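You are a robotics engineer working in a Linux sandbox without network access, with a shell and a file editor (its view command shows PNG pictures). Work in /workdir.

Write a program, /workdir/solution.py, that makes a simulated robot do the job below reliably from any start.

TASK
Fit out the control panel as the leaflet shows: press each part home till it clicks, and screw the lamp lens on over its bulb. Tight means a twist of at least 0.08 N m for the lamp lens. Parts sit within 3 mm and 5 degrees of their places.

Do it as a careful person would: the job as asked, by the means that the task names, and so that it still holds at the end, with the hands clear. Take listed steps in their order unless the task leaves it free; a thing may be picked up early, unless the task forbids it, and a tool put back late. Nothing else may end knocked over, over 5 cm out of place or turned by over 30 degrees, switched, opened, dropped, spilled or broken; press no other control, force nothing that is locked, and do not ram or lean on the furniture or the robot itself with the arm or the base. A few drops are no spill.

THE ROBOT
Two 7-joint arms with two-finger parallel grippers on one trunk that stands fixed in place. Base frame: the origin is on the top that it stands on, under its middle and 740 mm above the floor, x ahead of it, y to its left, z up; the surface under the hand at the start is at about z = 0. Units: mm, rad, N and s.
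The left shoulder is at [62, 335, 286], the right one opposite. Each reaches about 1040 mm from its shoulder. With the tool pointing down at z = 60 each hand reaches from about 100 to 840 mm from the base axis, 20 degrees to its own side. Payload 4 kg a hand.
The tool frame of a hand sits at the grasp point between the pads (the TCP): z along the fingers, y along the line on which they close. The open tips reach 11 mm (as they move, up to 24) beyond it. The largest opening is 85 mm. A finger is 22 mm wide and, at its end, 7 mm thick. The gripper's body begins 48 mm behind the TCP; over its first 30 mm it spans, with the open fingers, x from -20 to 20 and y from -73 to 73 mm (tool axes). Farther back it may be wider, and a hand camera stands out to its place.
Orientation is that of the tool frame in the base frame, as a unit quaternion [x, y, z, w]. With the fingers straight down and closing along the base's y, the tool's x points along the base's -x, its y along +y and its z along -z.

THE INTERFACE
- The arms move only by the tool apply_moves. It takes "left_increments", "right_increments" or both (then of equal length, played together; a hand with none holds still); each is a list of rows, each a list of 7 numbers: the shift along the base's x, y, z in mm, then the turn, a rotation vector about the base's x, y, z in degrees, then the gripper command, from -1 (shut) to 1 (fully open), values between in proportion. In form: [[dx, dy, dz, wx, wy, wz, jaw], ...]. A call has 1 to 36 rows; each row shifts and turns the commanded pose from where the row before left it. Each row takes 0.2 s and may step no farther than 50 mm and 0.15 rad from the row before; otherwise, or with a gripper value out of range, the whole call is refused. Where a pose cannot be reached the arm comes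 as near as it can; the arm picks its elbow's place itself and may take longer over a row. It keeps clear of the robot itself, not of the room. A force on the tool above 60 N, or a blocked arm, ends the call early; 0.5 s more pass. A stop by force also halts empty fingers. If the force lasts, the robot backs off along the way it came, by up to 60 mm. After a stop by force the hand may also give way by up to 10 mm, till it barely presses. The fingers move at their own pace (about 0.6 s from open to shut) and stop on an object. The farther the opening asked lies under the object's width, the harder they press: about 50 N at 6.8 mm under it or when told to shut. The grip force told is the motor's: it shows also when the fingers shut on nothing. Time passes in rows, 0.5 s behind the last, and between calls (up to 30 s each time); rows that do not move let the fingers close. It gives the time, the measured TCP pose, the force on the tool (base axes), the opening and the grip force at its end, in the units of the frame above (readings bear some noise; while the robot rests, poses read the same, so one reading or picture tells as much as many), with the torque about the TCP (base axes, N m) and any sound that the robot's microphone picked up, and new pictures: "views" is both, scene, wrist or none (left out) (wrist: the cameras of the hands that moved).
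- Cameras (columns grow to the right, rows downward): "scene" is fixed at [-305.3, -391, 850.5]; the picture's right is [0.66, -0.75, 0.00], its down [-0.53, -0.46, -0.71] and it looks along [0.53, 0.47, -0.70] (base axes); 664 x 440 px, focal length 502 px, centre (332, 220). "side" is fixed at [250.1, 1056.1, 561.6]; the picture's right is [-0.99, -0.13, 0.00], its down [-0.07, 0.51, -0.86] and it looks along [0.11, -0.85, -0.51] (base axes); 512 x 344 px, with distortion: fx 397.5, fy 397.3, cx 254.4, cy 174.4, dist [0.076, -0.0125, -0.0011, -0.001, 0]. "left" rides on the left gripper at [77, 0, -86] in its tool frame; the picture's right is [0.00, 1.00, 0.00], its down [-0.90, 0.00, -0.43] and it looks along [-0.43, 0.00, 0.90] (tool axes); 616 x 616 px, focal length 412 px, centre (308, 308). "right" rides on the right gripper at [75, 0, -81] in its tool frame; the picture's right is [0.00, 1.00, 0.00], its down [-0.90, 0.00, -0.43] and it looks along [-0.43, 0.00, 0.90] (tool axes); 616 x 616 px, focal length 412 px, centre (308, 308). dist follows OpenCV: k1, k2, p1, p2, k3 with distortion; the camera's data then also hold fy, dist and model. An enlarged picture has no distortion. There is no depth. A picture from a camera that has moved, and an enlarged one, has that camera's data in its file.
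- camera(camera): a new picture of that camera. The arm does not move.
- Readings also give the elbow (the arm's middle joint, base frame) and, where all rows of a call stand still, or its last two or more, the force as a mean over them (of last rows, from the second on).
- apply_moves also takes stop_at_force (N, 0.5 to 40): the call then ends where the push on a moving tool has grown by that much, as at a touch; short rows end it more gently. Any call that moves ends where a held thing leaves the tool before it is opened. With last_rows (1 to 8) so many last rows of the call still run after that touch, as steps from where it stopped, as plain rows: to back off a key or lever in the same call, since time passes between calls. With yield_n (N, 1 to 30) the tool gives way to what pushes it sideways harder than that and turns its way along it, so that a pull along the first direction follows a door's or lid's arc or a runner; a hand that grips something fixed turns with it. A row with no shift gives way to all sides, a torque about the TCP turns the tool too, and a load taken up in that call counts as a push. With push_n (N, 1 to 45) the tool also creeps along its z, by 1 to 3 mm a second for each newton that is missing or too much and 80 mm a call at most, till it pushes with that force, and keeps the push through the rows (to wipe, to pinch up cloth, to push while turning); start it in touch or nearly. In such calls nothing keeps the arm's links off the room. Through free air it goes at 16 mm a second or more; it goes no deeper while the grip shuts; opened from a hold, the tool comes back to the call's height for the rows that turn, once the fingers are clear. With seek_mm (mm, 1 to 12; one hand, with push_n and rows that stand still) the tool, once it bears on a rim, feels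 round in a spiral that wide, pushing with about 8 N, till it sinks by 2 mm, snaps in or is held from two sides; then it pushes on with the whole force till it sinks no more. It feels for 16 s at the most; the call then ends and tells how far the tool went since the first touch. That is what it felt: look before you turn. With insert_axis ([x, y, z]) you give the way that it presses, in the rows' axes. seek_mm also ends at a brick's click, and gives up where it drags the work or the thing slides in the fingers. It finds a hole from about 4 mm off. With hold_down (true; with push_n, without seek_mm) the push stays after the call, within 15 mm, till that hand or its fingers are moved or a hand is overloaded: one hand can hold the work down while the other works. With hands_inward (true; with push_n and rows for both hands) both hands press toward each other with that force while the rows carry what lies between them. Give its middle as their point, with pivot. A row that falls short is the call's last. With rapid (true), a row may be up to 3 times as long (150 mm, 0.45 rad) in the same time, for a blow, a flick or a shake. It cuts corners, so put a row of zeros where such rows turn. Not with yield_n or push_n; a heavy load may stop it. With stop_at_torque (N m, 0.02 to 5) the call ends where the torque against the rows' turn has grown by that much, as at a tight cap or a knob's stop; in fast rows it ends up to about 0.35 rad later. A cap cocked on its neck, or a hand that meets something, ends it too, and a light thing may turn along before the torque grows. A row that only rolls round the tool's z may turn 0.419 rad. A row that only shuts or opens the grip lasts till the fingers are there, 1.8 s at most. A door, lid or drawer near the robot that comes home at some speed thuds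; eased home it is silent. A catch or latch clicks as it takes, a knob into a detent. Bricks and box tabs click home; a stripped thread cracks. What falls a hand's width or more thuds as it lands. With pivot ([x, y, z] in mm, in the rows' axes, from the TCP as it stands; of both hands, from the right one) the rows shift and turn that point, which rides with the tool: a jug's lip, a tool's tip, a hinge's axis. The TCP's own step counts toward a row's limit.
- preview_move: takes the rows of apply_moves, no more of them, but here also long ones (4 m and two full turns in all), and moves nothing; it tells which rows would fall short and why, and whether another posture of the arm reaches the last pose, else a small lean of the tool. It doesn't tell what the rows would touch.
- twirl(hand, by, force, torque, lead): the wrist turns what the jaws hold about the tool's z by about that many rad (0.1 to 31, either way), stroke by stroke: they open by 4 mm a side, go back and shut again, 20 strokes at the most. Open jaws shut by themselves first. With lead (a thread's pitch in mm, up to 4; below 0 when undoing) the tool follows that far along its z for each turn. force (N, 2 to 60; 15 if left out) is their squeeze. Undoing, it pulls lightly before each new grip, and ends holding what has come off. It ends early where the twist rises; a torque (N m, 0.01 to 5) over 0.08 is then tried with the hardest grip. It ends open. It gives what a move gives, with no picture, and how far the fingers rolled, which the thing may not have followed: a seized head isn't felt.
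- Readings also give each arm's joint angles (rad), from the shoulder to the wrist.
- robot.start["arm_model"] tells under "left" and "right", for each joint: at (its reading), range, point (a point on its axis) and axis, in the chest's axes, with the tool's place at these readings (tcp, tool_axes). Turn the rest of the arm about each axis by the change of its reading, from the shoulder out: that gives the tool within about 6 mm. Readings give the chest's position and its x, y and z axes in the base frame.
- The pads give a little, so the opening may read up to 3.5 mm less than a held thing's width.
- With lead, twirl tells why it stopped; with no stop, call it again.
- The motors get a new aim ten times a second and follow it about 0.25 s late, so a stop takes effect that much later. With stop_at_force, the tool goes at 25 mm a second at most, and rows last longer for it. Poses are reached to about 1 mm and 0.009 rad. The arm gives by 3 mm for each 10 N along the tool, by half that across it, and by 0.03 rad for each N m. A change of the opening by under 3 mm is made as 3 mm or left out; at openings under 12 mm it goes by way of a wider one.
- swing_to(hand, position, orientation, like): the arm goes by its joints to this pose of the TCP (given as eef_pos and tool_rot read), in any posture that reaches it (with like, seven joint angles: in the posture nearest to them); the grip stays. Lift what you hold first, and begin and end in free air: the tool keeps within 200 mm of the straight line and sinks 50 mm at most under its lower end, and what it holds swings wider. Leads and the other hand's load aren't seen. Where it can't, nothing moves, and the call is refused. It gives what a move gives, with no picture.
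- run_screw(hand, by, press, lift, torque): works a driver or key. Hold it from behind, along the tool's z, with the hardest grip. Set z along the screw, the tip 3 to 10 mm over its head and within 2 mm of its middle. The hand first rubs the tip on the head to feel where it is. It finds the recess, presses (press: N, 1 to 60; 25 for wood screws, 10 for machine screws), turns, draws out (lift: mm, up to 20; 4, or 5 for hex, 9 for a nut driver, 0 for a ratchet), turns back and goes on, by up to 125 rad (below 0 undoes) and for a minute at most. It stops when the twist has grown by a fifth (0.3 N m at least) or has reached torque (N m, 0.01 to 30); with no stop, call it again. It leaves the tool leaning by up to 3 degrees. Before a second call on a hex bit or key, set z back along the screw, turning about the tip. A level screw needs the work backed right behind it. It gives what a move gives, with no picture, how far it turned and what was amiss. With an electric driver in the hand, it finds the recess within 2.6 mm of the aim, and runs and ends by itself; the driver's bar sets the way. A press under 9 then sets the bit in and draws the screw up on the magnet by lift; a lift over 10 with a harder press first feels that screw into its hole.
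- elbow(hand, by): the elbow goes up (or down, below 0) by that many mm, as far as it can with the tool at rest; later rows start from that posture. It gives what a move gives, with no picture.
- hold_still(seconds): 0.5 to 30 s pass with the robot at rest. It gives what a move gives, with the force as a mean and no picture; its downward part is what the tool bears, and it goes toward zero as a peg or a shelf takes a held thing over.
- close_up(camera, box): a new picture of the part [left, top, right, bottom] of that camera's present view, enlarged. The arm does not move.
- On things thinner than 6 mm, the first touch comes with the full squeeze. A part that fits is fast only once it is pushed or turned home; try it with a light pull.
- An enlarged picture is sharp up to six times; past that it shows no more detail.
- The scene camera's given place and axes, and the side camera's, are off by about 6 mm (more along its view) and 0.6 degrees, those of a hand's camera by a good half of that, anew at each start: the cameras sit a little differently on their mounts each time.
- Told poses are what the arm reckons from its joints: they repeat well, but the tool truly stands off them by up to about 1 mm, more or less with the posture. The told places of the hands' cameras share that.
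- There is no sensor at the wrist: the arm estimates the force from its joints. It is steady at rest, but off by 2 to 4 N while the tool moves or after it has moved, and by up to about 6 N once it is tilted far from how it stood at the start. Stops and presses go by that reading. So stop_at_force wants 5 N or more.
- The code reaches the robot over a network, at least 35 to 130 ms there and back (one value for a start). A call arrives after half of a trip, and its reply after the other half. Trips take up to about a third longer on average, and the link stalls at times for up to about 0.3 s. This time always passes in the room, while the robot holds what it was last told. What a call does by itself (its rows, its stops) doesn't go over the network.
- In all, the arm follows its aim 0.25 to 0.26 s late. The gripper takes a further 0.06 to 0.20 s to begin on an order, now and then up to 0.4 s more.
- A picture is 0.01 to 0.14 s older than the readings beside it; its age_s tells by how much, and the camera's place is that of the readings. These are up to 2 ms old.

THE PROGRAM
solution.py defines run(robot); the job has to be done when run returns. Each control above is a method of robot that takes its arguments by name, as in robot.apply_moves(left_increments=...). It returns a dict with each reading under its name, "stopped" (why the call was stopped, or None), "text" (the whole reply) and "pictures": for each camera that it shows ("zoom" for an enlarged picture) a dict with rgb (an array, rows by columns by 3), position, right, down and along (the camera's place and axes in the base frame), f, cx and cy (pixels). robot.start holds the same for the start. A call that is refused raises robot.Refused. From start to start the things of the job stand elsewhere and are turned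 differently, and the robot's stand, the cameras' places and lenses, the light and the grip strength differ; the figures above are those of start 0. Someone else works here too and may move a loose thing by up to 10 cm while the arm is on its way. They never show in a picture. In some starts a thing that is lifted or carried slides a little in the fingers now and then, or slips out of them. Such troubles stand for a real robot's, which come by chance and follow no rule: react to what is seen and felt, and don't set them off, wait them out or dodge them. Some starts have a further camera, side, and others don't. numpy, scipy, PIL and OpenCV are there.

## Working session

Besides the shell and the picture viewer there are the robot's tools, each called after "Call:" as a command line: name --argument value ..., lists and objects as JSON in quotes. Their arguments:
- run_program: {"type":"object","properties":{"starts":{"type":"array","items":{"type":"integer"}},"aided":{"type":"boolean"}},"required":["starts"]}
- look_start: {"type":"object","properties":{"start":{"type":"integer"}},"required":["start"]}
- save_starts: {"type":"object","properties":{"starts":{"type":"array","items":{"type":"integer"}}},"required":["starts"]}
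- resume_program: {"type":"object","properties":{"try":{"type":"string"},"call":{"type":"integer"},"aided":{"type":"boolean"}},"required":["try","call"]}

Start 0 reads:
clock: 0.0
left_eef_pos: [435.8, 451.2, 269.4]
left_tool_rot: [0.001, 1.0, 0.0, 0.001]
left_force: [0.0, 0.0, 0.0]
left_ft_torque: [0.0, 0.0, 0.0]
left_grip_width: 85.1
left_finger_force: 0.1
left_joint angles: [0.312, 0.295, 0.824, 1.723, -0.23, 1.222, -2.573]
left_elbow: [182.9, 297.9, 687.1]
right_eef_pos: [368.8, 74.6, 320.8]
right_tool_rot: [0.0, 1.0, 0.0, 0.0]
right_force: [0.0, 0.0, 0.0]
right_ft_torque: [0.0, 0.0, 0.0]
right_grip_width: 85.1
right_finger_force: 0.0
right_joint angles: [0.944, 0.483, 0.049, 1.176, -0.023, 1.482, 2.243]
right_elbow: [179.0, -174.9, 657.9]
chest position: [0.0, 0.0, 285.9]
chest axes: [[1.0, -0.0002, 0.0], [0.0002, 1.0, 0.0], [0.0, 0.0, 1.0]]
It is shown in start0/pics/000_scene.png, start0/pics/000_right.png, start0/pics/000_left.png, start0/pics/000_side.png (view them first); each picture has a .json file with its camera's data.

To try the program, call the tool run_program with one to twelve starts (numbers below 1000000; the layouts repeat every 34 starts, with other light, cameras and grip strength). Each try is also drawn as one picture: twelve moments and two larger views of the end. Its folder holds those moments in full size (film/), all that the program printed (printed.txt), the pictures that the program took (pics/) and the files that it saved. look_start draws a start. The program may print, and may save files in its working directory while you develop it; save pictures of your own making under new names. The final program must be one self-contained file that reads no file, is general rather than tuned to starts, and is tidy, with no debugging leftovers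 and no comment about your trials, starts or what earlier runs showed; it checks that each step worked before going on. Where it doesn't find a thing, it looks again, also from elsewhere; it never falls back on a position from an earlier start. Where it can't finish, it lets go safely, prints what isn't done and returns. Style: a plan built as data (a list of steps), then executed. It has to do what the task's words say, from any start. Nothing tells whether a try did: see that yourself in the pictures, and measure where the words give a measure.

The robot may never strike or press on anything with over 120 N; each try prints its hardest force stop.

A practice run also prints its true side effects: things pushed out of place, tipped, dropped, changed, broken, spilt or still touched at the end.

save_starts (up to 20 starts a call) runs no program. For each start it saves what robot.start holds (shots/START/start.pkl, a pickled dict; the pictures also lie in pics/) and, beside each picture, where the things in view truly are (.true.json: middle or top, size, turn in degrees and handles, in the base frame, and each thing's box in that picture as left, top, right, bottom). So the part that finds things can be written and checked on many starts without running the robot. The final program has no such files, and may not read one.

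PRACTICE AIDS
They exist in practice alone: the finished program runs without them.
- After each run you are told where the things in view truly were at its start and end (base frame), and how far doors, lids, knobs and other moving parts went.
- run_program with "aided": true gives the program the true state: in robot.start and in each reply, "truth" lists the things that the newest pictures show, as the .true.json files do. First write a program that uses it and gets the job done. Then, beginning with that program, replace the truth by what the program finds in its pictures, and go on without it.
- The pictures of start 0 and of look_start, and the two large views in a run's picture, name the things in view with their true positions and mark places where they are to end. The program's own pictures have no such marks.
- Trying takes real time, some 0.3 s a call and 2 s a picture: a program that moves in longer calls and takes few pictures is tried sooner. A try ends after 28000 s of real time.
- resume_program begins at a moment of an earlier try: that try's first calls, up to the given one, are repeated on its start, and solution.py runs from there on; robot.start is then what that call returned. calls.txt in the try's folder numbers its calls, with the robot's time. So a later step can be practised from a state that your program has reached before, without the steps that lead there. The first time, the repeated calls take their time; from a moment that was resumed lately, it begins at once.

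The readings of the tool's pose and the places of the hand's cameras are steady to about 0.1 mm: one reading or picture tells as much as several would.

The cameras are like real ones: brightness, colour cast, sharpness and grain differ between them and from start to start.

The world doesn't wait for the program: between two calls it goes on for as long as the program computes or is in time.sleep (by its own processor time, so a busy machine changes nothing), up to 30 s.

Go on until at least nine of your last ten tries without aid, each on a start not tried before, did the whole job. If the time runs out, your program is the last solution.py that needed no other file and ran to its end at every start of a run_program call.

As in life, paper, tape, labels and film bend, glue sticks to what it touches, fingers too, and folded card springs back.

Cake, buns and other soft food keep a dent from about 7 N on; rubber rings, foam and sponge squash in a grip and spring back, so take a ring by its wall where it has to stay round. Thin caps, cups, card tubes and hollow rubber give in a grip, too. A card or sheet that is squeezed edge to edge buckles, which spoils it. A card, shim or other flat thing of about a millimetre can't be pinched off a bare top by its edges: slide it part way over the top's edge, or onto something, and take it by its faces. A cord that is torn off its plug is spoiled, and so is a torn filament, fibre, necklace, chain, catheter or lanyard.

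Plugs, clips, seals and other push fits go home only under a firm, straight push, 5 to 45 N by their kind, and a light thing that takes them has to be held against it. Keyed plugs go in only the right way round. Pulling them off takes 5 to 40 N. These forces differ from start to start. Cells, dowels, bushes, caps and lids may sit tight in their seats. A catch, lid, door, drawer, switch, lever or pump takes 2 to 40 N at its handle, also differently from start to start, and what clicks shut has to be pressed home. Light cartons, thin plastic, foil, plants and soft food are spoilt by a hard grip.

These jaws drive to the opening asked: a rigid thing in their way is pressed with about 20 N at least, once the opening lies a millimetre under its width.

```bash
cd /workdir; ls -laR . | head -60; cat start0/pics/*.json; nproc; python3 -V
```

```text
.:
total 16
drwxr-xr-x  4 agent agent 4096 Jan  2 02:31 .
drwxr-xr-x 22 root  root  4096 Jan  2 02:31 ..
drwxr-xr-x  2 agent agent 4096 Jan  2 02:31 pics
drwxr-xr-x  3 agent agent 4096 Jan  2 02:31 start0

./pics:
total 8
drwxr-xr-x 2 agent agent 4096 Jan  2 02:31 .
drwxr-xr-x 4 agent agent 4096 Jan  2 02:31 ..

./start0:
total 12
drwxr-xr-x 3 agent agent 4096 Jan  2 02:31 .
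drwxr-xr-x 4 agent agent 4096 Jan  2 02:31 ..
drwxr-xr-x 2 agent agent 4096 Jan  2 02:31 pics

./start0/pics:
total 1680
drwxr-xr-x 2 agent agent   4096 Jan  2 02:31 .
drwxr-xr-x 3 agent agent   4096 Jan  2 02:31 ..
-rw-r--r-- 1 agent agent    193 Jan  1  1970 000_left.json
-rw-r--r-- 1 agent agent 424679 Jan  1  1970 000_left.png
-rw-r--r-- 1 agent agent    189 Jan  1  1970 000_right.json
-rw-r--r-- 1 agent agent 509880 Jan  1  1970 000_right.png
-rw-r--r-- 1 agent agent    197 Jan  1  1970 000_scene.json
-rw-r--r-- 1 agent agent 462006 Jan  1  1970 000_scene.png
-rw-r--r-- 1 agent agent    275 Jan  1  1970 000_side.json
-rw-r--r-- 1 agent agent 294179 Jan  1  1970 000_side.png
{"position": [358.8, 452.6, 354.5], "right": [0.0014, 1.0, -0.0015], "down": [0.9011, -0.0005, 0.4336], "along": [0.4336, -0.002, -0.9011], "f": 412.5, "cx": 308.0, "cy": 308.0, "age_s": 0.029}{"position": [293.9, 73.5, 402.9], "right": [0.0, 1.0, -0.0006], "down": [0.9022, 0.0003, 0.4313], "along": [0.4313, -0.0005, -0.9022], "f": 412.5, "cx": 308.0, "cy": 308.0, "age_s": 0.053}{"position": [-305.3, -391.0, 850.5], "right": [0.6595, -0.7517, 0.0], "down": [-0.5288, -0.4639, -0.7107], "along": [0.5343, 0.4687, -0.7035], "f": 501.9, "cx": 332.0, "cy": 220.0, "age_s": 0.116}{"position": [250.1, 1056.1, 561.6], "right": [-0.9917, -0.1286, 0.0], "down": [-0.0662, 0.5105, -0.8573], "along": [0.1102, -0.8502, -0.5148], "f": 397.5, "cx": 254.4, "cy": 174.4, "fy": 397.3, "dist": [0.076, -0.0125, -0.0011, -0.001, 0], "model": "radial", "age_s": 0.113}2
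Python 3.13.15
```

View /workdir/start0/pics/000_scene.png

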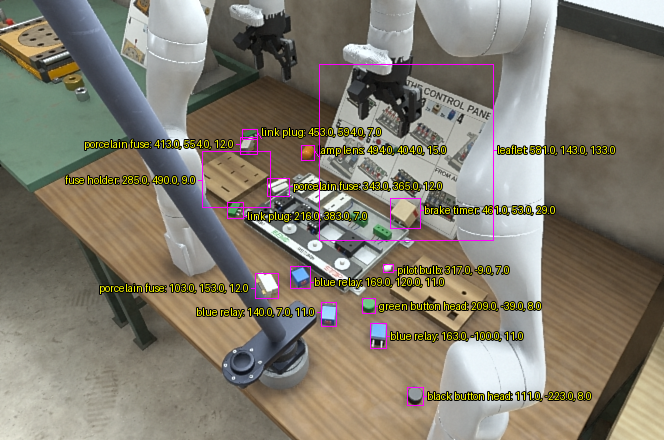

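View /workdir/start0/pics/000_right.png

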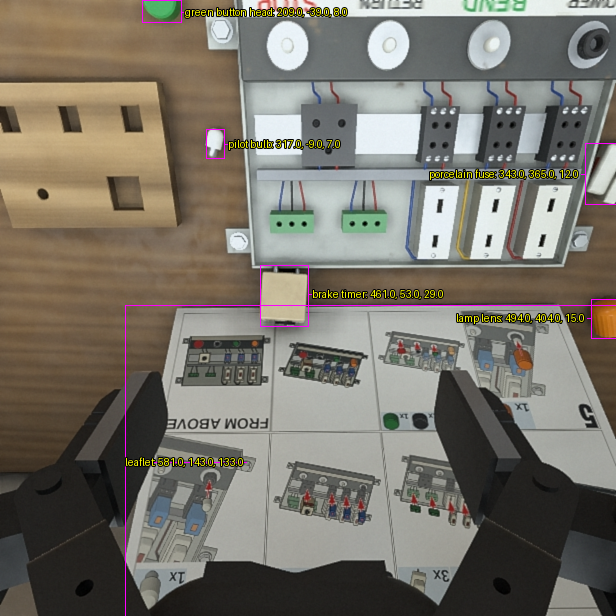

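View /workdir/start0/pics/000_left.png

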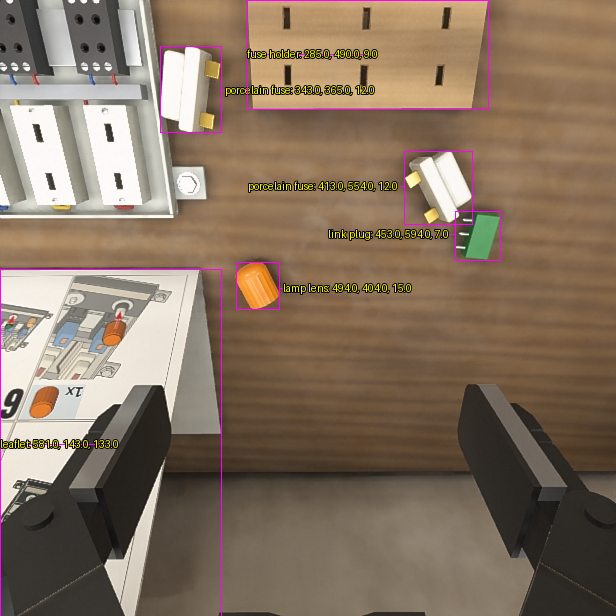

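View /workdir/start0/pics/000_side.png

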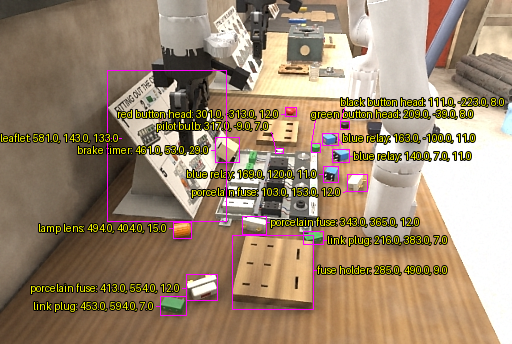

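Call:
save_starts --starts '[0,1,2,3,4,5,6,7,8,9,10,11,12,13,14,15,16,17,18,19]'

```text
shots/0: start.pkl, pics/000_scene.true.json, pics/000_right.true.json, pics/000_left.true.json, pics/000_side.true.json
shots/1: start.pkl, pics/000_scene.true.json, pics/000_right.true.json, pics/000_left.true.json, pics/000_side.true.json
shots/2: start.pkl, pics/000_scene.true.json, pics/000_right.true.json, pics/000_left.true.json, pics/000_side.true.json
shots/3: start.pkl, pics/000_scene.true.json, pics/000_right.true.json, pics/000_left.true.json, pics/000_side.true.json
shots/4: start.pkl, pics/000_scene.true.json, pics/000_right.true.json, pics/000_left.true.json, pics/000_side.true.json
shots/5: start.pkl, pics/000_scene.true.json, pics/000_right.true.json, pics/000_left.true.json, pics/000_side.true.json
shots/6: start.pkl, pics/000_scene.true.json, pics/000_right.true.json, pics/000_left.true.json, pics/000_side.true.json
shots/7: start.pkl, pics/000_scene.true.json, pics/000_right.true.json, pics/000_left.true.json, pics/000_side.true.json
shots/8: start.pkl, pics/000_scene.true.json, pics/000_right.true.json, pics/000_left.true.json, pics/000_side.true.json
shots/9: start.pkl, pics/000_scene.true.json, pics/000_right.true.json, pics/000_left.true.json, pics/000_side.true.json
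shots/10: start.pkl, pics/000_scene.true.json, pics/000_right.true.json, pics/000_left.true.json, pics/000_side.true.json
shots/11: start.pkl, pics/000_scene.true.json, pics/000_right.true.json, pics/000_left.true.json, pics/000_side.true.json
shots/12: start.pkl, pics/000_scene.true.json, pics/000_right.true.json, pics/000_left.true.json, pics/000_side.true.json
shots/13: start.pkl, pics/000_scene.true.json, pics/000_right.true.json, pics/000_left.true.json, pics/000_side.true.json
shots/14: start.pkl, pics/000_scene.true.json, pics/000_right.true.json, pics/000_left.true.json, pics/000_side.true.json
shots/15: start.pkl, pics/000_scene.true.json, pics/000_right.true.json, pics/000_left.true.json, pics/000_side.true.json
shots/16: start.pkl, pics/000_scene.true.json, pics/000_right.true.json, pics/000_left.true.json, pics/000_side.true.json
shots/17: start.pkl, pics/000_scene.true.json, pics/000_right.true.json, pics/000_left.true.json, pics/000_side.true.json
shots/18: start.pkl, pics/000_scene.true.json, pics/000_right.true.json, pics/000_left.true.json, pics/000_side.true.json
shots/19: start.pkl, pics/000_scene.true.json, pics/000_right.true.json, pics/000_left.true.json, pics/000_side.true.json
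```

Call:
look_start --start 1

```text
clock: 0.0
left_eef_pos: [456.1, 57.1, 259.7]
left_tool_rot: [-0.001, 1.0, 0.0, 0.0]
left_force: [0.0, 0.0, 0.0]
left_ft_torque: [0.0, 0.0, 0.0]
left_grip_width: 85.2
left_finger_force: 0.0
left_joint angles: [0.353, 0.48, -0.393, 1.424, 0.185, 1.274, 2.381]
left_elbow: [241.9, 268.9, 660.2]
right_eef_pos: [376.5, -264.1, 342.9]
right_tool_rot: [0.0, 1.0, 0.0, 0.0]
right_force: [0.0, 0.0, 0.0]
right_ft_torque: [0.0, 0.0, 0.0]
right_grip_width: 85.2
right_finger_force: 0.1
right_joint angles: [2.103, -0.536, 1.292, 1.738, 0.513, 1.567, 2.286]
right_elbow: [174.9, -505.1, 650.8]
chest position: [0.1, -0.0, 285.9]
chest axes: [[1.0, 0.0, 0.0], [0.0, 1.0, 0.0], [0.0, 0.0, 1.0]]
pictures: runs/002_start1/pics/000_scene.png, runs/002_start1/pics/000_right.png, runs/002_start1/pics/000_left.png, runs/002_start1/pics/000_side.png
```

```bash
cd /workdir; ls shots/0 shots/0/pics; cat shots/0/pics/000_scene.true.json; echo; cat shots/0/pics/000_right.true.json; python3 -c "
import pickle
d=pickle.load(open('shots/0/start.pkl','rb'))
for k,v in d.items():
    if k!='pictures': print(k,':',v)
print(d['pictures']['left'].keys())
"; pip list 2>/dev/null; free -g; which gcc g++ cc
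```

```text
shots/0:
pics
start.pkl

shots/0/pics:
000_left.json
000_left.png
000_left.true.json
000_right.json
000_right.png
000_right.true.json
000_scene.json
000_scene.png
000_scene.true.json
000_side.json
000_side.png
000_side.true.json
{"time_s": 0.0, "things": [{"name": "porcelain fuse", "centre": [413.0, 554.0, 12.0], "size": [24.0, 54.0, 39.0], "yaw": 123.0, "tilt": 100, "foot_top_z": [-3.0, 27.0], "box": [240, 137, 257, 154]}, {"name": "porcelain fuse", "centre": [343.0, 365.0, 12.0], "size": [24.0, 54.0, 39.0], "yaw": -103.0, "tilt": 100, "foot_top_z": [-3.0, 27.0], "box": [267, 178, 289, 196]}, {"name": "porcelain fuse", "centre": [103.0, 153.0, 12.0], "size": [24.0, 54.0, 39.0], "yaw": -21.0, "tilt": 100, "foot_top_z": [-3.0, 27.0], "box": [255, 273, 278, 298]}, {"name": "link plug", "centre": [453.0, 594.0, 7.0], "size": [38.0, 14.0, 28.0], "yaw": 174.0, "tilt": 90, "foot_top_z": [0.0, 14.0], "box": [242, 129, 257, 139]}, {"name": "link plug", "centre": [216.0, 383.0, 7.0], "size": [38.0, 14.0, 28.0], "yaw": -153.0, "tilt": 90, "foot_top_z": [0.0, 14.0], "box": [227, 202, 243, 218]}, {"name": "blue relay", "centre": [169.0, 120.0, 11.0], "size": [22.0, 28.0, 44.0], "yaw": -109.0, "tilt": 90, "foot_top_z": [0.0, 22.0], "box": [290, 266, 310, 288]}, {"name": "blue relay", "centre": [163.0, -100.0, 11.0], "size": [22.0, 28.0, 44.0], "yaw": 33.0, "tilt": 90, "foot_top_z": [0.0, 22.0], "box": [370, 323, 386, 348]}, {"name": "blue relay", "centre": [140.0, 7.0, 11.0], "size": [22.0, 28.0, 44.0], "yaw": -145.0, "tilt": 90, "foot_top_z": [0.0, 22.0], "box": [321, 302, 336, 326]}, {"name": "brake timer", "centre": [461.0, 53.0, 29.0], "size": [44.0, 44.0, 59.0], "yaw": -4.0, "tilt": 60, "foot_top_z": [-5.0, 63.0], "box": [390, 198, 420, 228]}, {"name": "pilot bulb",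 "centre": [317.0, -9.0, 7.0], "size": [14.0, 14.0, 24.0], "yaw": -18.0, "tilt": 90, "foot_top_z": [0.0, 14.0], "box": [383, 264, 393, 272]}, {"name": "lamp lens", "centre": [494.0, 404.0, 15.0], "size": [29.0, 29.0, 35.0], "yaw": -157.0, "tilt": 90, "foot_top_z": [0.0, 29.0], "box": [301, 145, 314, 160]}, {"name": "green button head", "centre": [209.0, -39.0, 8.0], "size": [27.0, 27.0, 16.0], "yaw": 46.0, "tilt": 0, "foot_top_z": [0.0, 17.0], "box": [362, 298, 375, 313]}, {"name": "black button head", "centre": [111.0, -223.0, 8.0], "size": [27.0, 27.0, 16.0], "yaw": -9.0, "tilt": 0, "foot_top_z": [0.0, 17.0], "box": [407, 387, 423, 405]}, {"name": "red button head", "centre": [301.0, -313.0, 12.0], "size": [40.0, 40.0, 24.0], "yaw": -109.0, "tilt": 0, "foot_top_z": [0.0, 25.0]}, {"name": "fuse holder", "centre": [285.0, 490.0, 9.0], "size": [160.0, 140.0, 18.0], "yaw": -90.0, "tilt": 0, "foot_top_z": [0.0, 18.0], "box": [202, 151, 270, 207]}, {"name": "leaflet", "centre": [581.0, 143.0, 133.0], "size": [420.0, 193.0, 265.0], "yaw": -90.0, "tilt": 0, "foot_top_z": [0.0, 265.0], "box": [319, 64, 493, 240]}]}
{"time_s": 0.0, "things": [{"name": "porcelain fuse", "centre": [413.0, 554.0, 12.0], "size": [24.0, 54.0, 39.0], "yaw": 123.0, "tilt": 100, "foot_top_z": [-3.0, 27.0]}, {"name": "porcelain fuse", "centre": [343.0, 365.0, 12.0], "size": [24.0, 54.0, 39.0], "yaw": -103.0, "tilt": 100, "foot_top_z": [-3.0, 27.0], "box": [585, 143, 616, 204]}, {"name": "porcelain fuse", "centre": [103.0, 153.0, 12.0], "size": [24.0, 54.0, 39.0], "yaw": -21.0, "tilt": 100, "foot_top_z": [-3.0, 27.0]}, {"name": "link plug", "centre": [453.0, 594.0, 7.0], "size": [38.0, 14.0, 28.0], "yaw": 174.0, "tilt": 90, "foot_top_z": [0.0, 14.0]}, {"name": "link plug", "centre": [216.0, 383.0, 7.0], "size":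 [38.0, 14.0, 28.0], "yaw": -153.0, "tilt": 90, "foot_top_z": [0.0, 14.0]}, {"name": "blue relay", "centre": [169.0, 120.0, 11.0], "size": [22.0, 28.0, 44.0], "yaw": -109.0, "tilt": 90, "foot_top_z": [0.0, 22.0]}, {"name": "blue relay", "centre": [163.0, -100.0, 11.0], "size": [22.0, 28.0, 44.0], "yaw": 33.0, "tilt": 90, "foot_top_z": [0.0, 22.0]}, {"name": "blue relay", "centre": [140.0, 7.0, 11.0], "size": [22.0, 28.0, 44.0], "yaw": -145.0, "tilt": 90, "foot_top_z": [0.0, 22.0]}, {"name": "brake timer", "centre": [461.0, 53.0, 29.0], "size": [44.0, 44.0, 59.0], "yaw": -4.0, "tilt": 60, "foot_top_z": [-5.0, 63.0], "box": [260, 265, 308, 326]}, {"name": "pilot bulb", "centre": [317.0, -9.0, 7.0], "size": [14.0, 14.0, 24.0], "yaw": -18.0, "tilt": 90, "foot_top_z": [0.0, 14.0], "box": [206, 129, 224, 158]}, {"name": "lamp lens", "centre": [494.0, 404.0, 15.0], "size": [29.0, 29.0, 35.0], "yaw": -157.0, "tilt": 90, "foot_top_z": [0.0, 29.0], "box": [591, 299, 616, 338]}, {"name": "green button head", "centre": [209.0, -39.0, 8.0], "size": [27.0, 27.0, 16.0], "yaw": 46.0, "tilt": 0, "foot_top_z": [0.0, 17.0], "box": [142, 0, 181, 22]}, {"name": "black button head", "centre": [111.0, -223.0, 8.0], "size": [27.0, 27.0, 16.0], "yaw": -9.0, "tilt": 0, "foot_top_z": [0.0, 17.0]}, {"name": "red button head", "centre": [301.0, -313.0, 12.0], "size": [40.0, 40.0, 24.0], "yaw": -109.0, "tilt": 0, "foot_top_z": [0.0, 25.0]}, {"name": "fuse holder", "centre": [285.0, 490.0, 9.0], "size": [160.0, 140.0, 18.0], "yaw": -90.0, "tilt": 0, "foot_top_z": [0.0, 18.0]}, {"name": "leaflet", "centre": [581.0, 143.0, 133.0], "size": [420.0, 193.0, 265.0], "yaw": -90.0, "tilt": 0, "foot_top_z": [0.0, 265.0], "box": [125, 305, 616, 616]}]}stopped : None
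text : clock: 0.0
left_eef_pos: [435.8, 451.2, 269.4]
left_tool_rot: [0.001, 1.0, 0.0, 0.001]
left_force: [0.0, 0.0, 0.0]
left_ft_torque: [0.0, 0.0, 0.0]
left_grip_width: 85.1
left_finger_force: 0.1
left_joint angles: [0.312, 0.295, 0.824, 1.723, -0.23, 1.222, -2.573]
left_elbow: [182.9, 297.9, 687.1]
right_eef_pos: [368.8, 74.6, 320.8]
right_tool_rot: [0.0, 1.0, 0.0, 0.0]
right_force: [0.0, 0.0, 0.0]
right_ft_torque: [0.0, 0.0, 0.0]
right_grip_width: 85.1
right_finger_force: 0.0
right_joint angles: [0.944, 0.483, 0.049, 1.176, -0.023, 1.482, 2.243]
right_elbow: [179.0, -174.9, 657.9]
chest position: [0.0, 0.0, 285.9]
chest axes: [[1.0, -0.0002, 0.0], [0.0002, 1.0, 0.0], [0.0, 0.0, 1.0]]
clock : 0.0
left_eef_pos : [435.8, 451.2, 269.4]
left_tool_rot : [0.001, 1.0, 0.0, 0.001]
left_force : [0.0, 0.0, 0.0]
left_ft_torque : [0.0, 0.0, 0.0]
left_grip_width : 85.1
left_finger_force : 0.1
left_joint angles : [0.312, 0.295, 0.824, 1.723, -0.23, 1.222, -2.573]
left_elbow : [182.9, 297.9, 687.1]
right_eef_pos : [368.8, 74.6, 320.8]
right_tool_rot : [0.0, 1.0, 0.0, 0.0]
right_force : [0.0, 0.0, 0.0]
right_ft_torque : [0.0, 0.0, 0.0]
right_grip_width : 85.1
right_finger_force : 0.0
right_joint angles : [0.944, 0.483, 0.049, 1.176, -0.023, 1.482, 2.243]
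right_elbow : [179.0, -174.9, 657.9]
chest position : [0.0, 0.0, 285.9]
chest axes : [[1.0, -0.0002, 0.0], [0.0002, 1.0, 0.0], [0.0, 0.0, 1.0]]
arm_model : {'left': {'at': [0.31294, 0.29409, 0.82397, 1.72334, -0.22969, 1.22225, -2.57227], 'range': [[-3.05433, 3.05433], [-2.19911, 2.19911], [-3.05433, 3.05433], [0.03491, 2.53073], [-3.05433, 3.05433], [-2.04204, 2.04204], [-3.05433, 3.05433]], 'point': [[60.0, 330.0, -128.3], [61.7, 335.1, 0.0], [121.6, 322.4, 201.4], [182.6, 298.1, 401.4], [350.8, 398.1, 329.1], [434.8, 451.5, 293.1], [435.3, 451.3, 125.6]], 'axis': [[0.0, 0.0, -1.0], [0.3078, 0.9515, 0.0], [0.2758, -0.0892, 0.9571], [-0.4591, 0.8625, 0.2127], [0.7927, 0.5058, -0.3401], [-0.5384, 0.8427, -0.0015], [0.0021, -0.0004, -1.0]], 'slides': [False, False, False, False, False, False, False], 'tcp': [435.6, 451.2, -16.4], 'tool_axes': [[-1.0, 0.0008, -0.0021], [0.0008, 1.0, -0.0004], [0.0021, -0.0004, -1.0]]}, 'right': {'at': [0.94457, 0.48293, 0.04957, 1.17688, -0.02321, 1.48231, 2.24362], 'range': [[-3.05433, 3.05433], [-2.19911, 2.19911], [-3.05433, 3.05433], [0.03491, 2.53073], [-3.05433, 3.05433], [-2.04204, 2.04204], [-3.05433, 3.05433]], 'point': [[60.0, -330.0, -128.3], [64.4, -333.2, 0.0], [126.8, -257.7, 186.4], [179.0, -174.6, 372.5], [303.3, -8.2, 354.0], [368.9, 74.4, 344.7], [368.8, 74.6, 177.2]], 'axis': [[0.0, 0.0, 1.0], [-0.8102, 0.5861, 0.0], [-0.2722, -0.3762, -0.8857], [-0.7835, 0.621, -0.023], [-0.6203, -0.7794, 0.0882], [-0.7824, 0.6228, 0.0002], [0.0, -0.0003, 1.0]], 'slides': [False, False, False, False, False, False, False], 'tcp': [368.8, 74.6, 35.2], 'tool_axes': [[-1.0, -0.0005, 0.0], [-0.0005, 1.0, 0.0003], [0.0, 0.0003, -1.0]]}}
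dict_keys(['position', 'right', 'down', 'along', 'f', 'cx', 'cy', 'age_s', 'rgb'])
               total        used        free      shared  buff/cache   available
Mem:               3           0           3           0           0           3
Swap:              0           0           0which: no gcc in (/usr/local/sbin:/usr/local/bin:/usr/sbin:/usr/bin:/sbin:/bin)
which: no g++ in (/usr/local/sbin:/usr/local/bin:/usr/sbin:/usr/bin:/sbin:/bin)
which: no cc in (/usr/local/sbin:/usr/local/bin:/usr/sbin:/usr/bin:/sbin:/bin)
```

View /workdir/runs/002_start1/pics/000_scene.png

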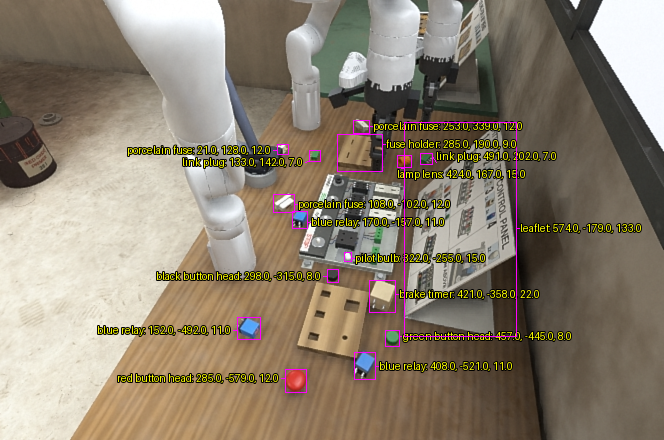

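Call:
save_starts --starts '[20,21,22,23,24,25,26,27,28,29,30,31,32,33,34,35,68,69]'

```text
shots/20: start.pkl, pics/000_scene.true.json, pics/000_right.true.json, pics/000_left.true.json, pics/000_side.true.json
shots/21: start.pkl, pics/000_scene.true.json, pics/000_right.true.json, pics/000_left.true.json, pics/000_side.true.json
shots/22: start.pkl, pics/000_scene.true.json, pics/000_right.true.json, pics/000_left.true.json, pics/000_side.true.json
shots/23: start.pkl, pics/000_scene.true.json, pics/000_right.true.json, pics/000_left.true.json, pics/000_side.true.json
shots/24: start.pkl, pics/000_scene.true.json, pics/000_right.true.json, pics/000_left.true.json, pics/000_side.true.json
shots/25: start.pkl, pics/000_scene.true.json, pics/000_right.true.json, pics/000_left.true.json, pics/000_side.true.json
shots/26: start.pkl, pics/000_scene.true.json, pics/000_right.true.json, pics/000_left.true.json, pics/000_side.true.json
shots/27: start.pkl, pics/000_scene.true.json, pics/000_right.true.json, pics/000_left.true.json, pics/000_side.true.json
shots/28: start.pkl, pics/000_scene.true.json, pics/000_right.true.json, pics/000_left.true.json, pics/000_side.true.json
shots/29: start.pkl, pics/000_scene.true.json, pics/000_right.true.json, pics/000_left.true.json, pics/000_side.true.json
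shots/30: start.pkl, pics/000_scene.true.json, pics/000_right.true.json, pics/000_left.true.json, pics/000_side.true.json
shots/31: start.pkl, pics/000_scene.true.json, pics/000_right.true.json, pics/000_left.true.json, pics/000_side.true.json
shots/32: start.pkl, pics/000_scene.true.json, pics/000_right.true.json, pics/000_left.true.json, pics/000_side.true.json
shots/33: start.pkl, pics/000_scene.true.json, pics/000_right.true.json, pics/000_left.true.json, pics/000_side.true.json
shots/34: start.pkl, pics/000_scene.true.json, pics/000_right.true.json, pics/000_left.true.json, pics/000_side.true.json
shots/35: start.pkl, pics/000_scene.true.json, pics/000_right.true.json, pics/000_left.true.json, pics/000_side.true.json
shots/68: start.pkl, pics/000_scene.true.json, pics/000_right.true.json, pics/000_left.true.json, pics/000_side.true.json
shots/69: start.pkl, pics/000_scene.true.json, pics/000_right.true.json, pics/000_left.true.json, pics/000_side.true.json
```

```bash
cd /workdir; cat > tab.py <<'E'
import json,glob,pickle,sys
def things(s):
    out={}
    for f in glob.glob(f'shots/{s}/pics/*.true.json'):
        for t in json.load(open(f))['things']:
            out[(t['name'],tuple(t['centre']))]=t
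    return list(out.values())
if __name__=='__main__':
  for s in list(range(36))+[68,69]:
    try: d=pickle.load(open(f'shots/{s}/start.pkl','rb'))
    except: continue
    T=things(s)
    print(s,len(T),list(d['pictures']),d['left_eef_pos'],d['right_eef_pos'],[round(x) for x in d['pictures']['scene']['position']])
    print('   ',' '.join(f"{t['name'].split()[-1][:3] if 'button' not in t['name'] else t['name'][:3]}({t['centre'][0]:.0f},{t['centre'][1]:.0f},{t['centre'][2]:.0f}|{t['tilt']}{'' if t['name'] not in ('leaflet','fuse holder') else ' y%d'%t['yaw']})" for t in T))
E
python3 tab.py | head -40; python3 -c "import scipy,cv2,numpy,PIL;print(scipy.__version__,cv2.__version__,numpy.__version__,PIL.__version__)"; python3 -c "import matplotlib" ; python3 -c "import torch"; python3 -c "import sklearn"; python3 -c "import numba"; python3 -c "import mujoco"
```

```text
0 16 ['scene', 'right', 'left', 'side'] [435.8, 451.2, 269.4] [368.8, 74.6, 320.8] [-305, -391, 850]
    fus(413,554,12|100) fus(343,365,12|100) fus(103,153,12|100) plu(453,594,7|90) plu(216,383,7|90) rel(169,120,11|90) rel(163,-100,11|90) rel(140,7,11|90) tim(461,53,29|60) bul(317,-9,7|90) len(494,404,15|90) gre(209,-39,8|0) bla(111,-223,8|0) red(301,-313,12|0) hol(285,490,9|0 y-90) lea(581,143,133|0 y-90)
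1 16 ['scene', 'right', 'left', 'side'] [456.1, 57.1, 259.7] [376.5, -264.1, 342.9] [424, -862, 772]
    fus(253,339,12|100) fus(108,-102,12|100) fus(21,128,12|100) plu(133,142,7|90) plu(491,202,7|90) rel(408,-521,11|90) rel(170,-157,11|90) rel(152,-492,11|90) tim(421,-358,22|90) bul(322,-255,15|90) len(424,167,15|90) gre(457,-445,8|0) bla(298,-315,8|0) red(285,-579,12|0) lea(574,-179,133|0 y-90) hol(285,190,9|0 y-90)
2 16 ['scene', 'right', 'left', 'side'] [444.5, 116.4, 289.9] [446.3, -309.9, 294.1] [310, 796, 708]
    fus(450,423,12|100) fus(513,278,12|100) fus(422,179,13|82) plu(476,63,7|90) plu(156,211,7|90) rel(194,-260,11|90) rel(246,-322,11|90) rel(132,-406,11|90) tim(101,-5,22|90) bul(282,-218,7|90) len(355,159,15|90) gre(161,77,8|0) bla(132,-267,8|0) red(178,-504,12|0) lea(604,-23,133|0 y-84) hol(330,-330,9|0)
3 16 ['scene', 'right', 'left', 'side'] [538.9, 70.4, 318.8] [359.1, -286.6, 332.8] [-443, -1073, 1339]
    fus(491,289,12|100) fus(163,12,12|100) fus(421,228,12|100) plu(160,327,7|90) plu(236,422,7|90) rel(234,-388,11|90) rel(451,-398,11|90) rel(351,-200,11|90) tim(121,-96,22|90) bul(241,-451,7|90) len(111,257,15|90) gre(230,-320,8|0) bla(102,-193,8|0) red(221,-226,12|0) lea(578,-111,133|0 y-96) hol(330,-330,9|0)
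4 16 ['scene', 'right', 'left', 'side'] [585.8, -42.0, 257.3] [433.2, -393.3, 296.9] [-456, -1330, 1166]
    fus(71,195,12|100) fus(437,134,12|100) fus(492,251,12|100) plu(178,137,7|90) plu(132,92,7|90) rel(359,-505,11|90) rel(426,-378,11|90) rel(302,-264,11|90) tim(463,-463,22|90) bul(424,-301,7|90) len(219,374,15|90) gre(99,-82,8|0) bla(213,-322,8|0) red(154,-459,12|0) lea(587,-145,133|0 y-95) hol(330,-380,9|0)
5 16 ['scene', 'right', 'left', 'side'] [458.0, -39.3, 359.5] [168.6, -662.9, 312.6] [408, -1016, 691]
    fus(350,208,12|100) fus(343,-31,12|100) fus(67,-81,12|100) plu(160,-134,7|90) plu(471,61,7|90) rel(207,-401,17|103) rel(303,-250,19|90) rel(169,-464,11|90) tim(293,-681,22|90) bul(500,-592,7|90) len(275,-35,15|90) gre(148,-359,8|0) bla(105,-619,8|0) red(47,-509,12|0) hol(330,-530,9|0) lea(598,-255,133|0 y-93)
6 16 ['scene', 'right', 'left', 'side'] [432.3, 156.5, 294.1] [487.5, -240.6, 317.1] [376, -885, 759]
    fus(418,299,12|100) fus(220,389,12|100) fus(235,128,12|100) plu(445,189,7|90) plu(129,26,7|90) rel(319,-249,11|90) rel(362,-117,25|51) rel(104,-465,11|90) tim(398,-530,22|90) bul(173,-270,7|90) len(56,102,15|90) gre(100,-536,8|0) bla(92,-52,8|0) red(69,-185,12|0) lea(534,-99,133|0 y-81) hol(235,240,9|0 y-90)
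7 16 ['scene', 'right', 'left', 'side'] [542.4, -29.3, 291.0] [494.8, -505.5, 337.7] [304, -866, 810]
    fus(327,326,12|100) fus(243,85,12|100) fus(157,208,12|100) plu(385,98,7|90) plu(121,63,7|90) rel(148,-160,11|90) rel(290,-301,11|90) rel(146,-360,11|90) tim(38,-517,22|90) bul(362,-216,11|90) len(458,127,15|90) gre(165,-431,8|0) bla(285,-600,8|0) red(131,-261,12|0) lea(609,-140,133|0 y-88) hol(330,-430,9|0)
8 16 ['scene', 'right', 'left', 'side'] [417.4, 533.0, 269.1] [371.1, 60.9, 259.8] [-434, 1078, 892]
    fus(393,370,17|80) fus(125,453,12|100) fus(232,474,12|100) plu(180,378,7|90) plu(262,376,7|90) rel(488,127,11|90) rel(224,-65,11|90) rel(466,-74,11|90) tim(63,-151,22|90) bul(175,1,7|90) len(293,634,15|90) gre(114,-249,8|0) bla(132,-69,8|0) red(549,-163,12|0) hol(324,493,9|0 y-89) lea(614,128,133|0 y-89)
9 16 ['scene', 'right', 'left', 'side'] [415.8, 195.7, 298.6] [427.5, -167.2, 314.3] [-524, -855, 1445]
    fus(148,269,12|100) fus(331,279,12|100) fus(457,199,14|105) plu(160,155,7|90) plu(429,445,7|90) rel(150,7,11|90) rel(129,-66,11|90) rel(181,-59,11|90) tim(154,-295,22|90) bul(106,-168,7|90) len(52,429,15|90) gre(215,-177,8|0) bla(440,-184,8|0) red(571,-256,12|0) lea(604,141,133|0 y-87) hol(330,-230,9|0)
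10 16 ['scene', 'right', 'left', 'side'] [434.0, 152.2, 318.9] [497.6, -219.0, 290.3] [219, 910, 681]
    fus(310,280,12|100) fus(302,536,12|100) fus(390,476,12|100) plu(444,248,7|90) plu(457,324,7|90) rel(406,-233,32|7) rel(461,-325,11|90) rel(252,-368,11|90) tim(53,-148,22|90) bul(265,-143,7|90) len(172,293,15|90) gre(118,129,8|0) bla(344,-122,8|0) red(178,-235,12|0) lea(573,-38,133|0 y-91) hol(379,-267,9|0)
11 16 ['scene', 'right', 'left', 'side'] [428.1, 167.3, 317.9] [465.2, -281.3, 316.0] [-126, -412, 970]
    fus(301,342,27|0) fus(251,479,12|100) fus(124,81,12|100) plu(341,270,7|90) plu(367,364,7|90) rel(133,-52,11|90) rel(281,-108,28|32) rel(393,-293,11|90) tim(151,-213,22|90) bul(270,-458,7|90) len(49,206,15|90) gre(68,-247,8|0) bla(399,-166,8|0) red(40,-150,12|0) lea(543,-6,133|0 y-94) hol(280,-280,9|0)
12 16 ['scene', 'right', 'left', 'side'] [366.4, 88.7, 336.5] [365.7, -278.6, 348.1] [-255, -463, 971]
    fus(373,405,12|100) fus(383,173,14|107) fus(162,44,12|100) plu(180,219,7|90) plu(484,259,7|90) rel(320,-53,19|90) rel(388,-464,11|90) rel(287,-470,11|90) tim(434,-69,37|0) bul(49,-249,7|90) len(143,294,15|90) gre(119,-167,8|0) bla(116,-231,8|0) red(362,-210,12|0) hol(330,-330,9|0) lea(621,-6,133|0 y-91)
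13 16 ['scene', 'right', 'left', 'side'] [440.4, 128.6, 295.6] [480.6, -253.2, 287.6] [573, 772, 684]
    fus(90,134,12|100) fus(205,491,12|100) fus(338,497,12|100) plu(425,202,19|116) plu(278,208,7|90) rel(239,-175,11|90) rel(343,1,32|0) rel(413,-228,11|90) tim(120,3,22|90) bul(182,-152,7|90) len(168,154,15|90) gre(155,-63,8|0) bla(268,-415,8|0) red(43,-90,12|0) lea(558,9,133|0 y-90) hol(330,-280,9|0)
14 15 ['scene', 'right', 'left', 'side'] [538.6, -71.4, 304.8] [443.7, -549.2, 318.8] [-298, -784, 1256]
    fus(77,113,12|100) fus(361,322,12|100) fus(416,188,12|100) plu(243,260,7|90) plu(147,184,7|90) rel(425,-478,11|90) rel(451,-419,11|90) rel(414,-201,15|90) tim(273,-589,22|90) bul(187,-366,7|90) len(430,117,15|90) bla(421,-566,8|0) red(69,-418,12|0) lea(584,-85,133|0 y-93) hol(330,-430,9|0)
15 16 ['scene', 'right', 'left', 'side'] [437.7, 322.2, 259.2] [451.2, -89.3, 293.3] [-54, 574, 1007]
    fus(180,284,12|100) fus(156,206,12|100) fus(309,270,12|100) plu(322,523,7|90) plu(167,493,7|90) rel(175,23,11|90) rel(158,-140,11|90) rel(207,-361,11|90) tim(545,-304,22|90) bul(431,-241,7|90) len(512,232,15|90) gre(222,-268,8|0) bla(63,-251,8|0) red(212,-204,12|0) lea(599,-25,133|0 y-85) hol(285,390,9|0 y-90)
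16 16 ['scene', 'right', 'left', 'side'] [499.6, 292.0, 265.1] [537.2, -244.6, 252.9] [-382, 978, 948]
    fus(530,361,12|100) fus(-8,198,12|100) fus(266,525,12|100) plu(377,516,7|90) plu(215,258,15|90) rel(307,-96,19|104) rel(145,-274,11|90) rel(388,-92,26|30) tim(491,-274,22|90) bul(229,-398,7|90) len(343,271,15|90) gre(504,-188,8|0) bla(229,-188,8|0) red(153,-2,12|0) lea(561,76,133|0 y-91) hol(366,-201,9|0)
17 16 ['scene', 'right', 'left', 'side'] [366.9, 85.4, 330.4] [423.3, -180.6, 355.9] [-238, 441, 977]
    fus(309,172,12|100) fus(132,59,12|100) fus(419,369,12|100) plu(182,434,7|90) plu(455,62,7|90) rel(217,-282,11|90) rel(158,-108,11|90) rel(150,-391,11|90) tim(467,-453,22|90) bul(309,-214,7|90) len(383,241,15|90) gre(82,-100,8|0) bla(437,-336,8|0) red(43,-177,12|0) lea(593,-95,133|0 y-93) hol(330,-330,9|0)
18 16 ['scene', 'right', 'left', 'side'] [455.8, 511.5, 257.4] [374.2, 39.2, 293.0] [-336, -180, 911]
    fus(187,706,12|100) fus(200,423,14|67) fus(320,705,12|100) plu(333,571,7|90) plu(393,451,7|90) rel(98,-23,11|90) rel(363,-48,11|90) rel(114,55,11|90) tim(-9,-175,22|90) bul(316,4,7|90) len(-41,384,15|90) gre(297,-228,8|0) bla(139,-146,8|0) red(260,43,12|0) lea(555,277,133|0 y-95) hol(264,-79,9|0)
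19 16 ['scene', 'right', 'left', 'side'] [449.0, 99.2, 271.2] [435.9, -325.1, 264.3] [-154, -575, 943]
    fus(29,212,12|100) fus(501,340,12|100) fus(159,114,12|100) plu(392,208,15|90) plu(319,216,7|90) rel(471,-219,11|90) rel(370,-169,11|90) rel(298,-96,19|90) tim(129,-18,22|90) bul(247,-433,7|90) len(425,293,15|90) gre(283,-166,8|0) bla(151,-225,8|0) red(167,-388,12|0) lea(583,63,133|0 y-92) hol(330,-280,9|0)
1.16.1 4.12.0 2.3.5 12.3.0Traceback (most recent call last):
  File "<string>", line 1, in <module>
    import matplotlib
ModuleNotFoundError: No module named 'matplotlib'
Traceback (most recent call last):
  File "<string>", line 1, in <module>
    import torch
ModuleNotFoundError: No module named 'torch'
Traceback (most recent call last):
  File "<string>", line 1, in <module>
    import sklearn
ModuleNotFoundError: No module named 'sklearn'
Traceback (most recent call last):
  File "<string>", line 1, in <module>
    import numba
ModuleNotFoundError: No module named 'numba'
```

```bash
cd /workdir; python3 tab.py | tail -36; python3 -c "import mujoco; print(mujoco.__version__)"
```

```text
20 16 ['scene', 'right', 'left', 'side'] [537.0, -82.1, 306.6] [462.1, -593.6, 252.3] [-481, -942, 1003]
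    fus(127,238,12|100) fus(397,248,12|100) fus(559,302,12|100) plu(176,64,7|90) plu(408,324,7|90) rel(151,-51,11|90) rel(209,-487,11|90) rel(409,-391,11|90) tim(60,-170,22|90) bul(235,-410,7|90) len(436,177,15|90) gre(183,7,8|0) bla(178,-150,8|0) red(335,-207,12|0) lea(585,-36,133|0 y-87) hol(330,-330,9|0)
21 16 ['scene', 'right', 'left', 'side'] [411.7, 204.2, 293.4] [502.7, -207.1, 284.5] [416, 878, 674]
    fus(601,339,12|100) fus(429,381,12|100) fus(138,148,12|100) plu(175,381,7|90) plu(190,516,7|90) rel(163,-249,11|90) rel(389,-118,13|90) rel(451,-17,11|90) tim(456,-207,22|90) bul(398,-361,7|90) len(128,244,15|90) gre(443,-288,8|0) bla(317,-103,8|0) red(142,-180,12|0) lea(601,50,133|0 y-84) hol(330,-230,9|0)
22 16 ['scene', 'right', 'left', 'side'] [416.7, 437.6, 351.3] [375.2, -26.5, 306.4] [168, 815, 876]
    fus(372,400,15|108) fus(307,274,12|100) fus(344,548,12|100) plu(167,261,7|90) plu(157,431,7|90) rel(446,-182,11|90) rel(144,-37,11|90) rel(413,-279,11|90) tim(346,-115,22|90) bul(142,-249,7|90) len(455,475,15|90) gre(246,-391,8|0) bla(145,26,8|0) red(527,-305,12|0) lea(612,139,133|0 y-91) hol(330,-230,9|0)
23 16 ['scene', 'right', 'left', 'side'] [442.6, 123.3, 332.4] [414.5, -199.7, 350.0] [-405, 932, 844]
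    fus(314,455,12|100) fus(393,180,12|100) fus(17,201,12|100) plu(397,352,7|90) plu(225,238,7|90) rel(185,-366,11|90) rel(347,-438,11|90) rel(394,-226,11|90) tim(331,-210,22|90) bul(438,-402,7|90) len(297,174,15|90) gre(451,-211,8|0) bla(489,-269,8|0) red(106,-63,12|0) lea(596,61,133|0 y-87) hol(324,-336,9|0)
24 16 ['scene', 'right', 'left', 'side'] [539.7, -65.0, 292.3] [208.9, -781.8, 294.0] [-564, -1148, 850]
    fus(338,251,12|100) fus(436,-28,13|85) fus(142,35,12|100) plu(284,272,7|90) plu(233,-29,11|108) rel(365,-363,26|40) rel(130,-549,11|90) rel(231,-594,11|90) tim(76,-435,22|90) bul(343,-674,7|90) gre(295,-715,8|0) bla(492,-447,8|0) red(210,-429,12|0) lea(603,-183,133|0 y-92) hol(330,-530,9|0) hol(288,69,9|0 y-87)
25 16 ['scene', 'right', 'left', 'side'] [418.9, 189.5, 260.0] [432.3, -156.9, 334.6] [-160, 456, 982]
    fus(426,439,12|100) fus(449,267,12|100) fus(297,454,12|100) plu(109,171,7|90) plu(175,-51,7|90) rel(451,-403,11|90) rel(286,-54,18|89) rel(372,-202,17|90) tim(145,-445,22|90) bul(444,-302,7|90) len(98,127,15|90) gre(289,-214,8|0) bla(142,-214,8|0) red(312,-461,12|0) lea(620,-18,133|0 y-88) hol(199,266,9|0 y-93)
26 16 ['scene', 'right', 'left', 'side'] [436.6, 144.6, 323.2] [462.1, -286.3, 333.7] [-630, -886, 1405]
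    fus(414,327,12|100) fus(172,12,12|100) fus(486,256,12|100) plu(337,437,7|90) plu(396,213,7|90) rel(381,-201,17|108) rel(229,-322,11|90) rel(434,-417,11|90) tim(63,-201,22|90) bul(398,-311,7|90) len(70,62,15|90) gre(318,-517,8|0) bla(190,-230,8|0) red(117,-85,12|0) lea(554,-22,133|0 y-91) hol(306,-331,9|0)
27 16 ['scene', 'right', 'left', 'side'] [454.3, 71.5, 258.5] [410.7, -357.2, 324.5] [-317, -684, 728]
    fus(77,136,12|100) fus(141,209,12|100) fus(450,359,12|100) plu(189,299,7|90) plu(146,142,7|90) rel(333,-206,11|90) rel(442,-298,11|90) rel(348,-467,11|90) tim(165,-477,22|90) bul(91,-104,7|90) len(365,460,15|90) gre(121,-277,8|0) bla(228,-344,8|0) red(139,38,12|0) lea(608,75,133|0 y-88) hol(330,-330,9|0)
28 16 ['scene', 'right', 'left', 'side'] [425.8, 173.3, 345.1] [418.4, -190.6, 334.6] [-568, 714, 1035]
    fus(158,373,12|100) fus(422,294,12|100) fus(256,516,12|100) plu(383,467,7|90) plu(388,377,7|90) rel(453,88,18|109) rel(282,-369,11|90) rel(387,-108,17|90) tim(34,-214,22|90) len(152,305,15|90) gre(342,-117,8|0) bla(458,-144,8|0) red(201,-138,12|0) lea(597,145,133|0 y-85) hol(330,-230,9|0) hol(285,390,9|0 y-90)
29 16 ['scene', 'right', 'left', 'side'] [506.9, 195.9, 288.9] [441.2, -130.7, 296.2] [358, 1198, 887]
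    fus(80,167,12|100) fus(206,554,12|100) fus(163,199,12|100) plu(210,280,7|90) plu(184,111,7|90) rel(201,-373,11|90) rel(174,-145,11|90) rel(447,-279,11|90) tim(461,-184,22|90) bul(446,-56,7|90) len(480,465,15|90) gre(109,-2,8|0) bla(200,-244,8|0) red(85,-206,12|0) lea(601,150,133|0 y-83) hol(330,-230,9|0)
30 16 ['scene', 'right', 'left', 'side'] [461.9, 423.9, 352.4] [376.2, 6.5, 291.6] [-160, 936, 1086]
    fus(507,558,12|100) fus(263,369,12|100) fus(364,583,12|100) plu(416,353,19|90) plu(140,450,7|90) rel(454,-58,11|90) rel(435,66,30|0) rel(280,-267,11|90) tim(470,-159,22|90) bul(552,-74,7|90) len(402,439,15|90) gre(97,-83,8|0) bla(205,-38,8|0) red(142,61,12|0) hol(330,-130,9|0) lea(588,214,133|0 y-86)
31 16 ['scene', 'right', 'left', 'side'] [422.5, 181.7, 262.7] [431.8, -158.6, 270.4] [-385, -1025, 1328]
    fus(392,504,12|100) fus(198,264,15|101) fus(207,509,12|100) plu(470,322,7|90) plu(310,48,15|90) rel(284,-326,11|90) rel(440,-105,13|80) rel(328,-109,14|90) tim(177,-322,22|90) bul(345,-351,7|90) len(391,284,15|90) gre(219,-171,8|0) bla(368,-406,8|0) red(136,-84,12|0) hol(337,-234,9|0) lea(604,-5,133|0 y-84)
32 16 ['scene', 'right', 'left', 'side'] [451.6, -86.8, 288.8] [446.4, -559.8, 286.2] [-697, -1289, 1078]
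    fus(468,181,12|100) fus(100,7,12|100) fus(117,146,12|100) plu(178,-87,7|90) plu(318,-40,7|90) rel(396,-373,30|9) rel(427,-544,11|90) rel(168,-535,11|90) tim(117,-435,22|90) bul(444,-480,7|90) len(217,248,15|90) gre(104,-538,8|0) bla(139,-328,8|0) red(93,-228,12|0) lea(568,-196,133|0 y-87) hol(330,-530,9|0)
33 16 ['scene', 'right', 'left', 'side'] [420.8, 185.3, 349.9] [488.5, -237.5, 302.0] [370, 1187, 921]
    fus(313,539,12|100) fus(449,450,12|100) fus(430,281,13|85) plu(185,207,7|90) plu(452,348,7|90) rel(302,-355,11|90) rel(232,-382,11|90) rel(444,-167,11|90) tim(474,-322,22|90) bul(488,-236,7|90) len(229,280,15|90) gre(106,-77,8|0) bla(139,-177,8|0) red(211,-200,12|0) hol(330,-230,9|0) lea(597,47,133|0 y-87)
34 16 ['scene', 'right', 'left', 'side'] [423.6, 537.2, 278.4] [376.3, 17.1, 319.2] [-423, -504, 1183]
    fus(413,554,12|100) fus(343,365,12|100) fus(103,153,12|100) plu(453,594,7|90) plu(216,383,7|90) rel(169,120,11|90) rel(163,-100,11|90) rel(140,7,11|90) tim(461,53,29|60) bul(317,-9,7|90) len(494,404,15|90) gre(209,-39,8|0) bla(111,-223,8|0) red(301,-313,12|0) hol(285,490,9|0 y-90) lea(581,143,133|0 y-90)
35 16 ['scene', 'right', 'left', 'side'] [457.5, 45.9, 260.6] [362.7, -283.5, 331.7] [297, -945, 690]
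    fus(253,339,12|100) fus(107,-102,12|100) plu(133,142,7|90) plu(491,201,7|90) rel(408,-521,11|90) rel(170,-157,11|90) rel(152,-492,11|90) tim(421,-358,22|90) bul(322,-255,15|90) len(424,167,15|90) gre(456,-446,8|0) bla(298,-315,8|0) red(285,-579,12|0) lea(574,-179,133|0 y-90) hol(285,190,9|0 y-90) hol(330,-430,9|0)
68 16 ['scene', 'right', 'left', 'side'] [449.4, 559.8, 251.4] [375.6, 16.0, 355.2] [-310, -522, 716]
    fus(412,554,12|100) fus(343,365,12|100) fus(103,153,12|100) plu(453,594,7|90) plu(216,383,7|90) rel(169,120,11|90) rel(163,-100,11|90) rel(140,7,11|90) tim(461,53,29|60) bul(317,-8,7|90) len(494,404,15|90) gre(209,-39,8|0) bla(111,-223,8|0) red(301,-313,12|0) hol(285,490,9|0 y-90) lea(581,143,133|0 y-90)
69 16 ['scene', 'right', 'left', 'side'] [448.8, 97.8, 317.1] [456.2, -296.4, 273.7] [-606, 731, 810]
    fus(253,339,12|100) fus(107,-102,12|100) fus(21,128,12|100) plu(133,142,7|90) plu(491,201,7|90) rel(408,-521,11|90) rel(170,-157,11|90) rel(152,-492,11|90) tim(421,-358,22|90) bul(322,-255,15|90) len(424,167,15|90) gre(456,-446,8|0) bla(298,-315,8|0) red(285,-579,12|0) lea(574,-179,133|0 y-90) hol(330,-430,9|0)
3.10.0
```

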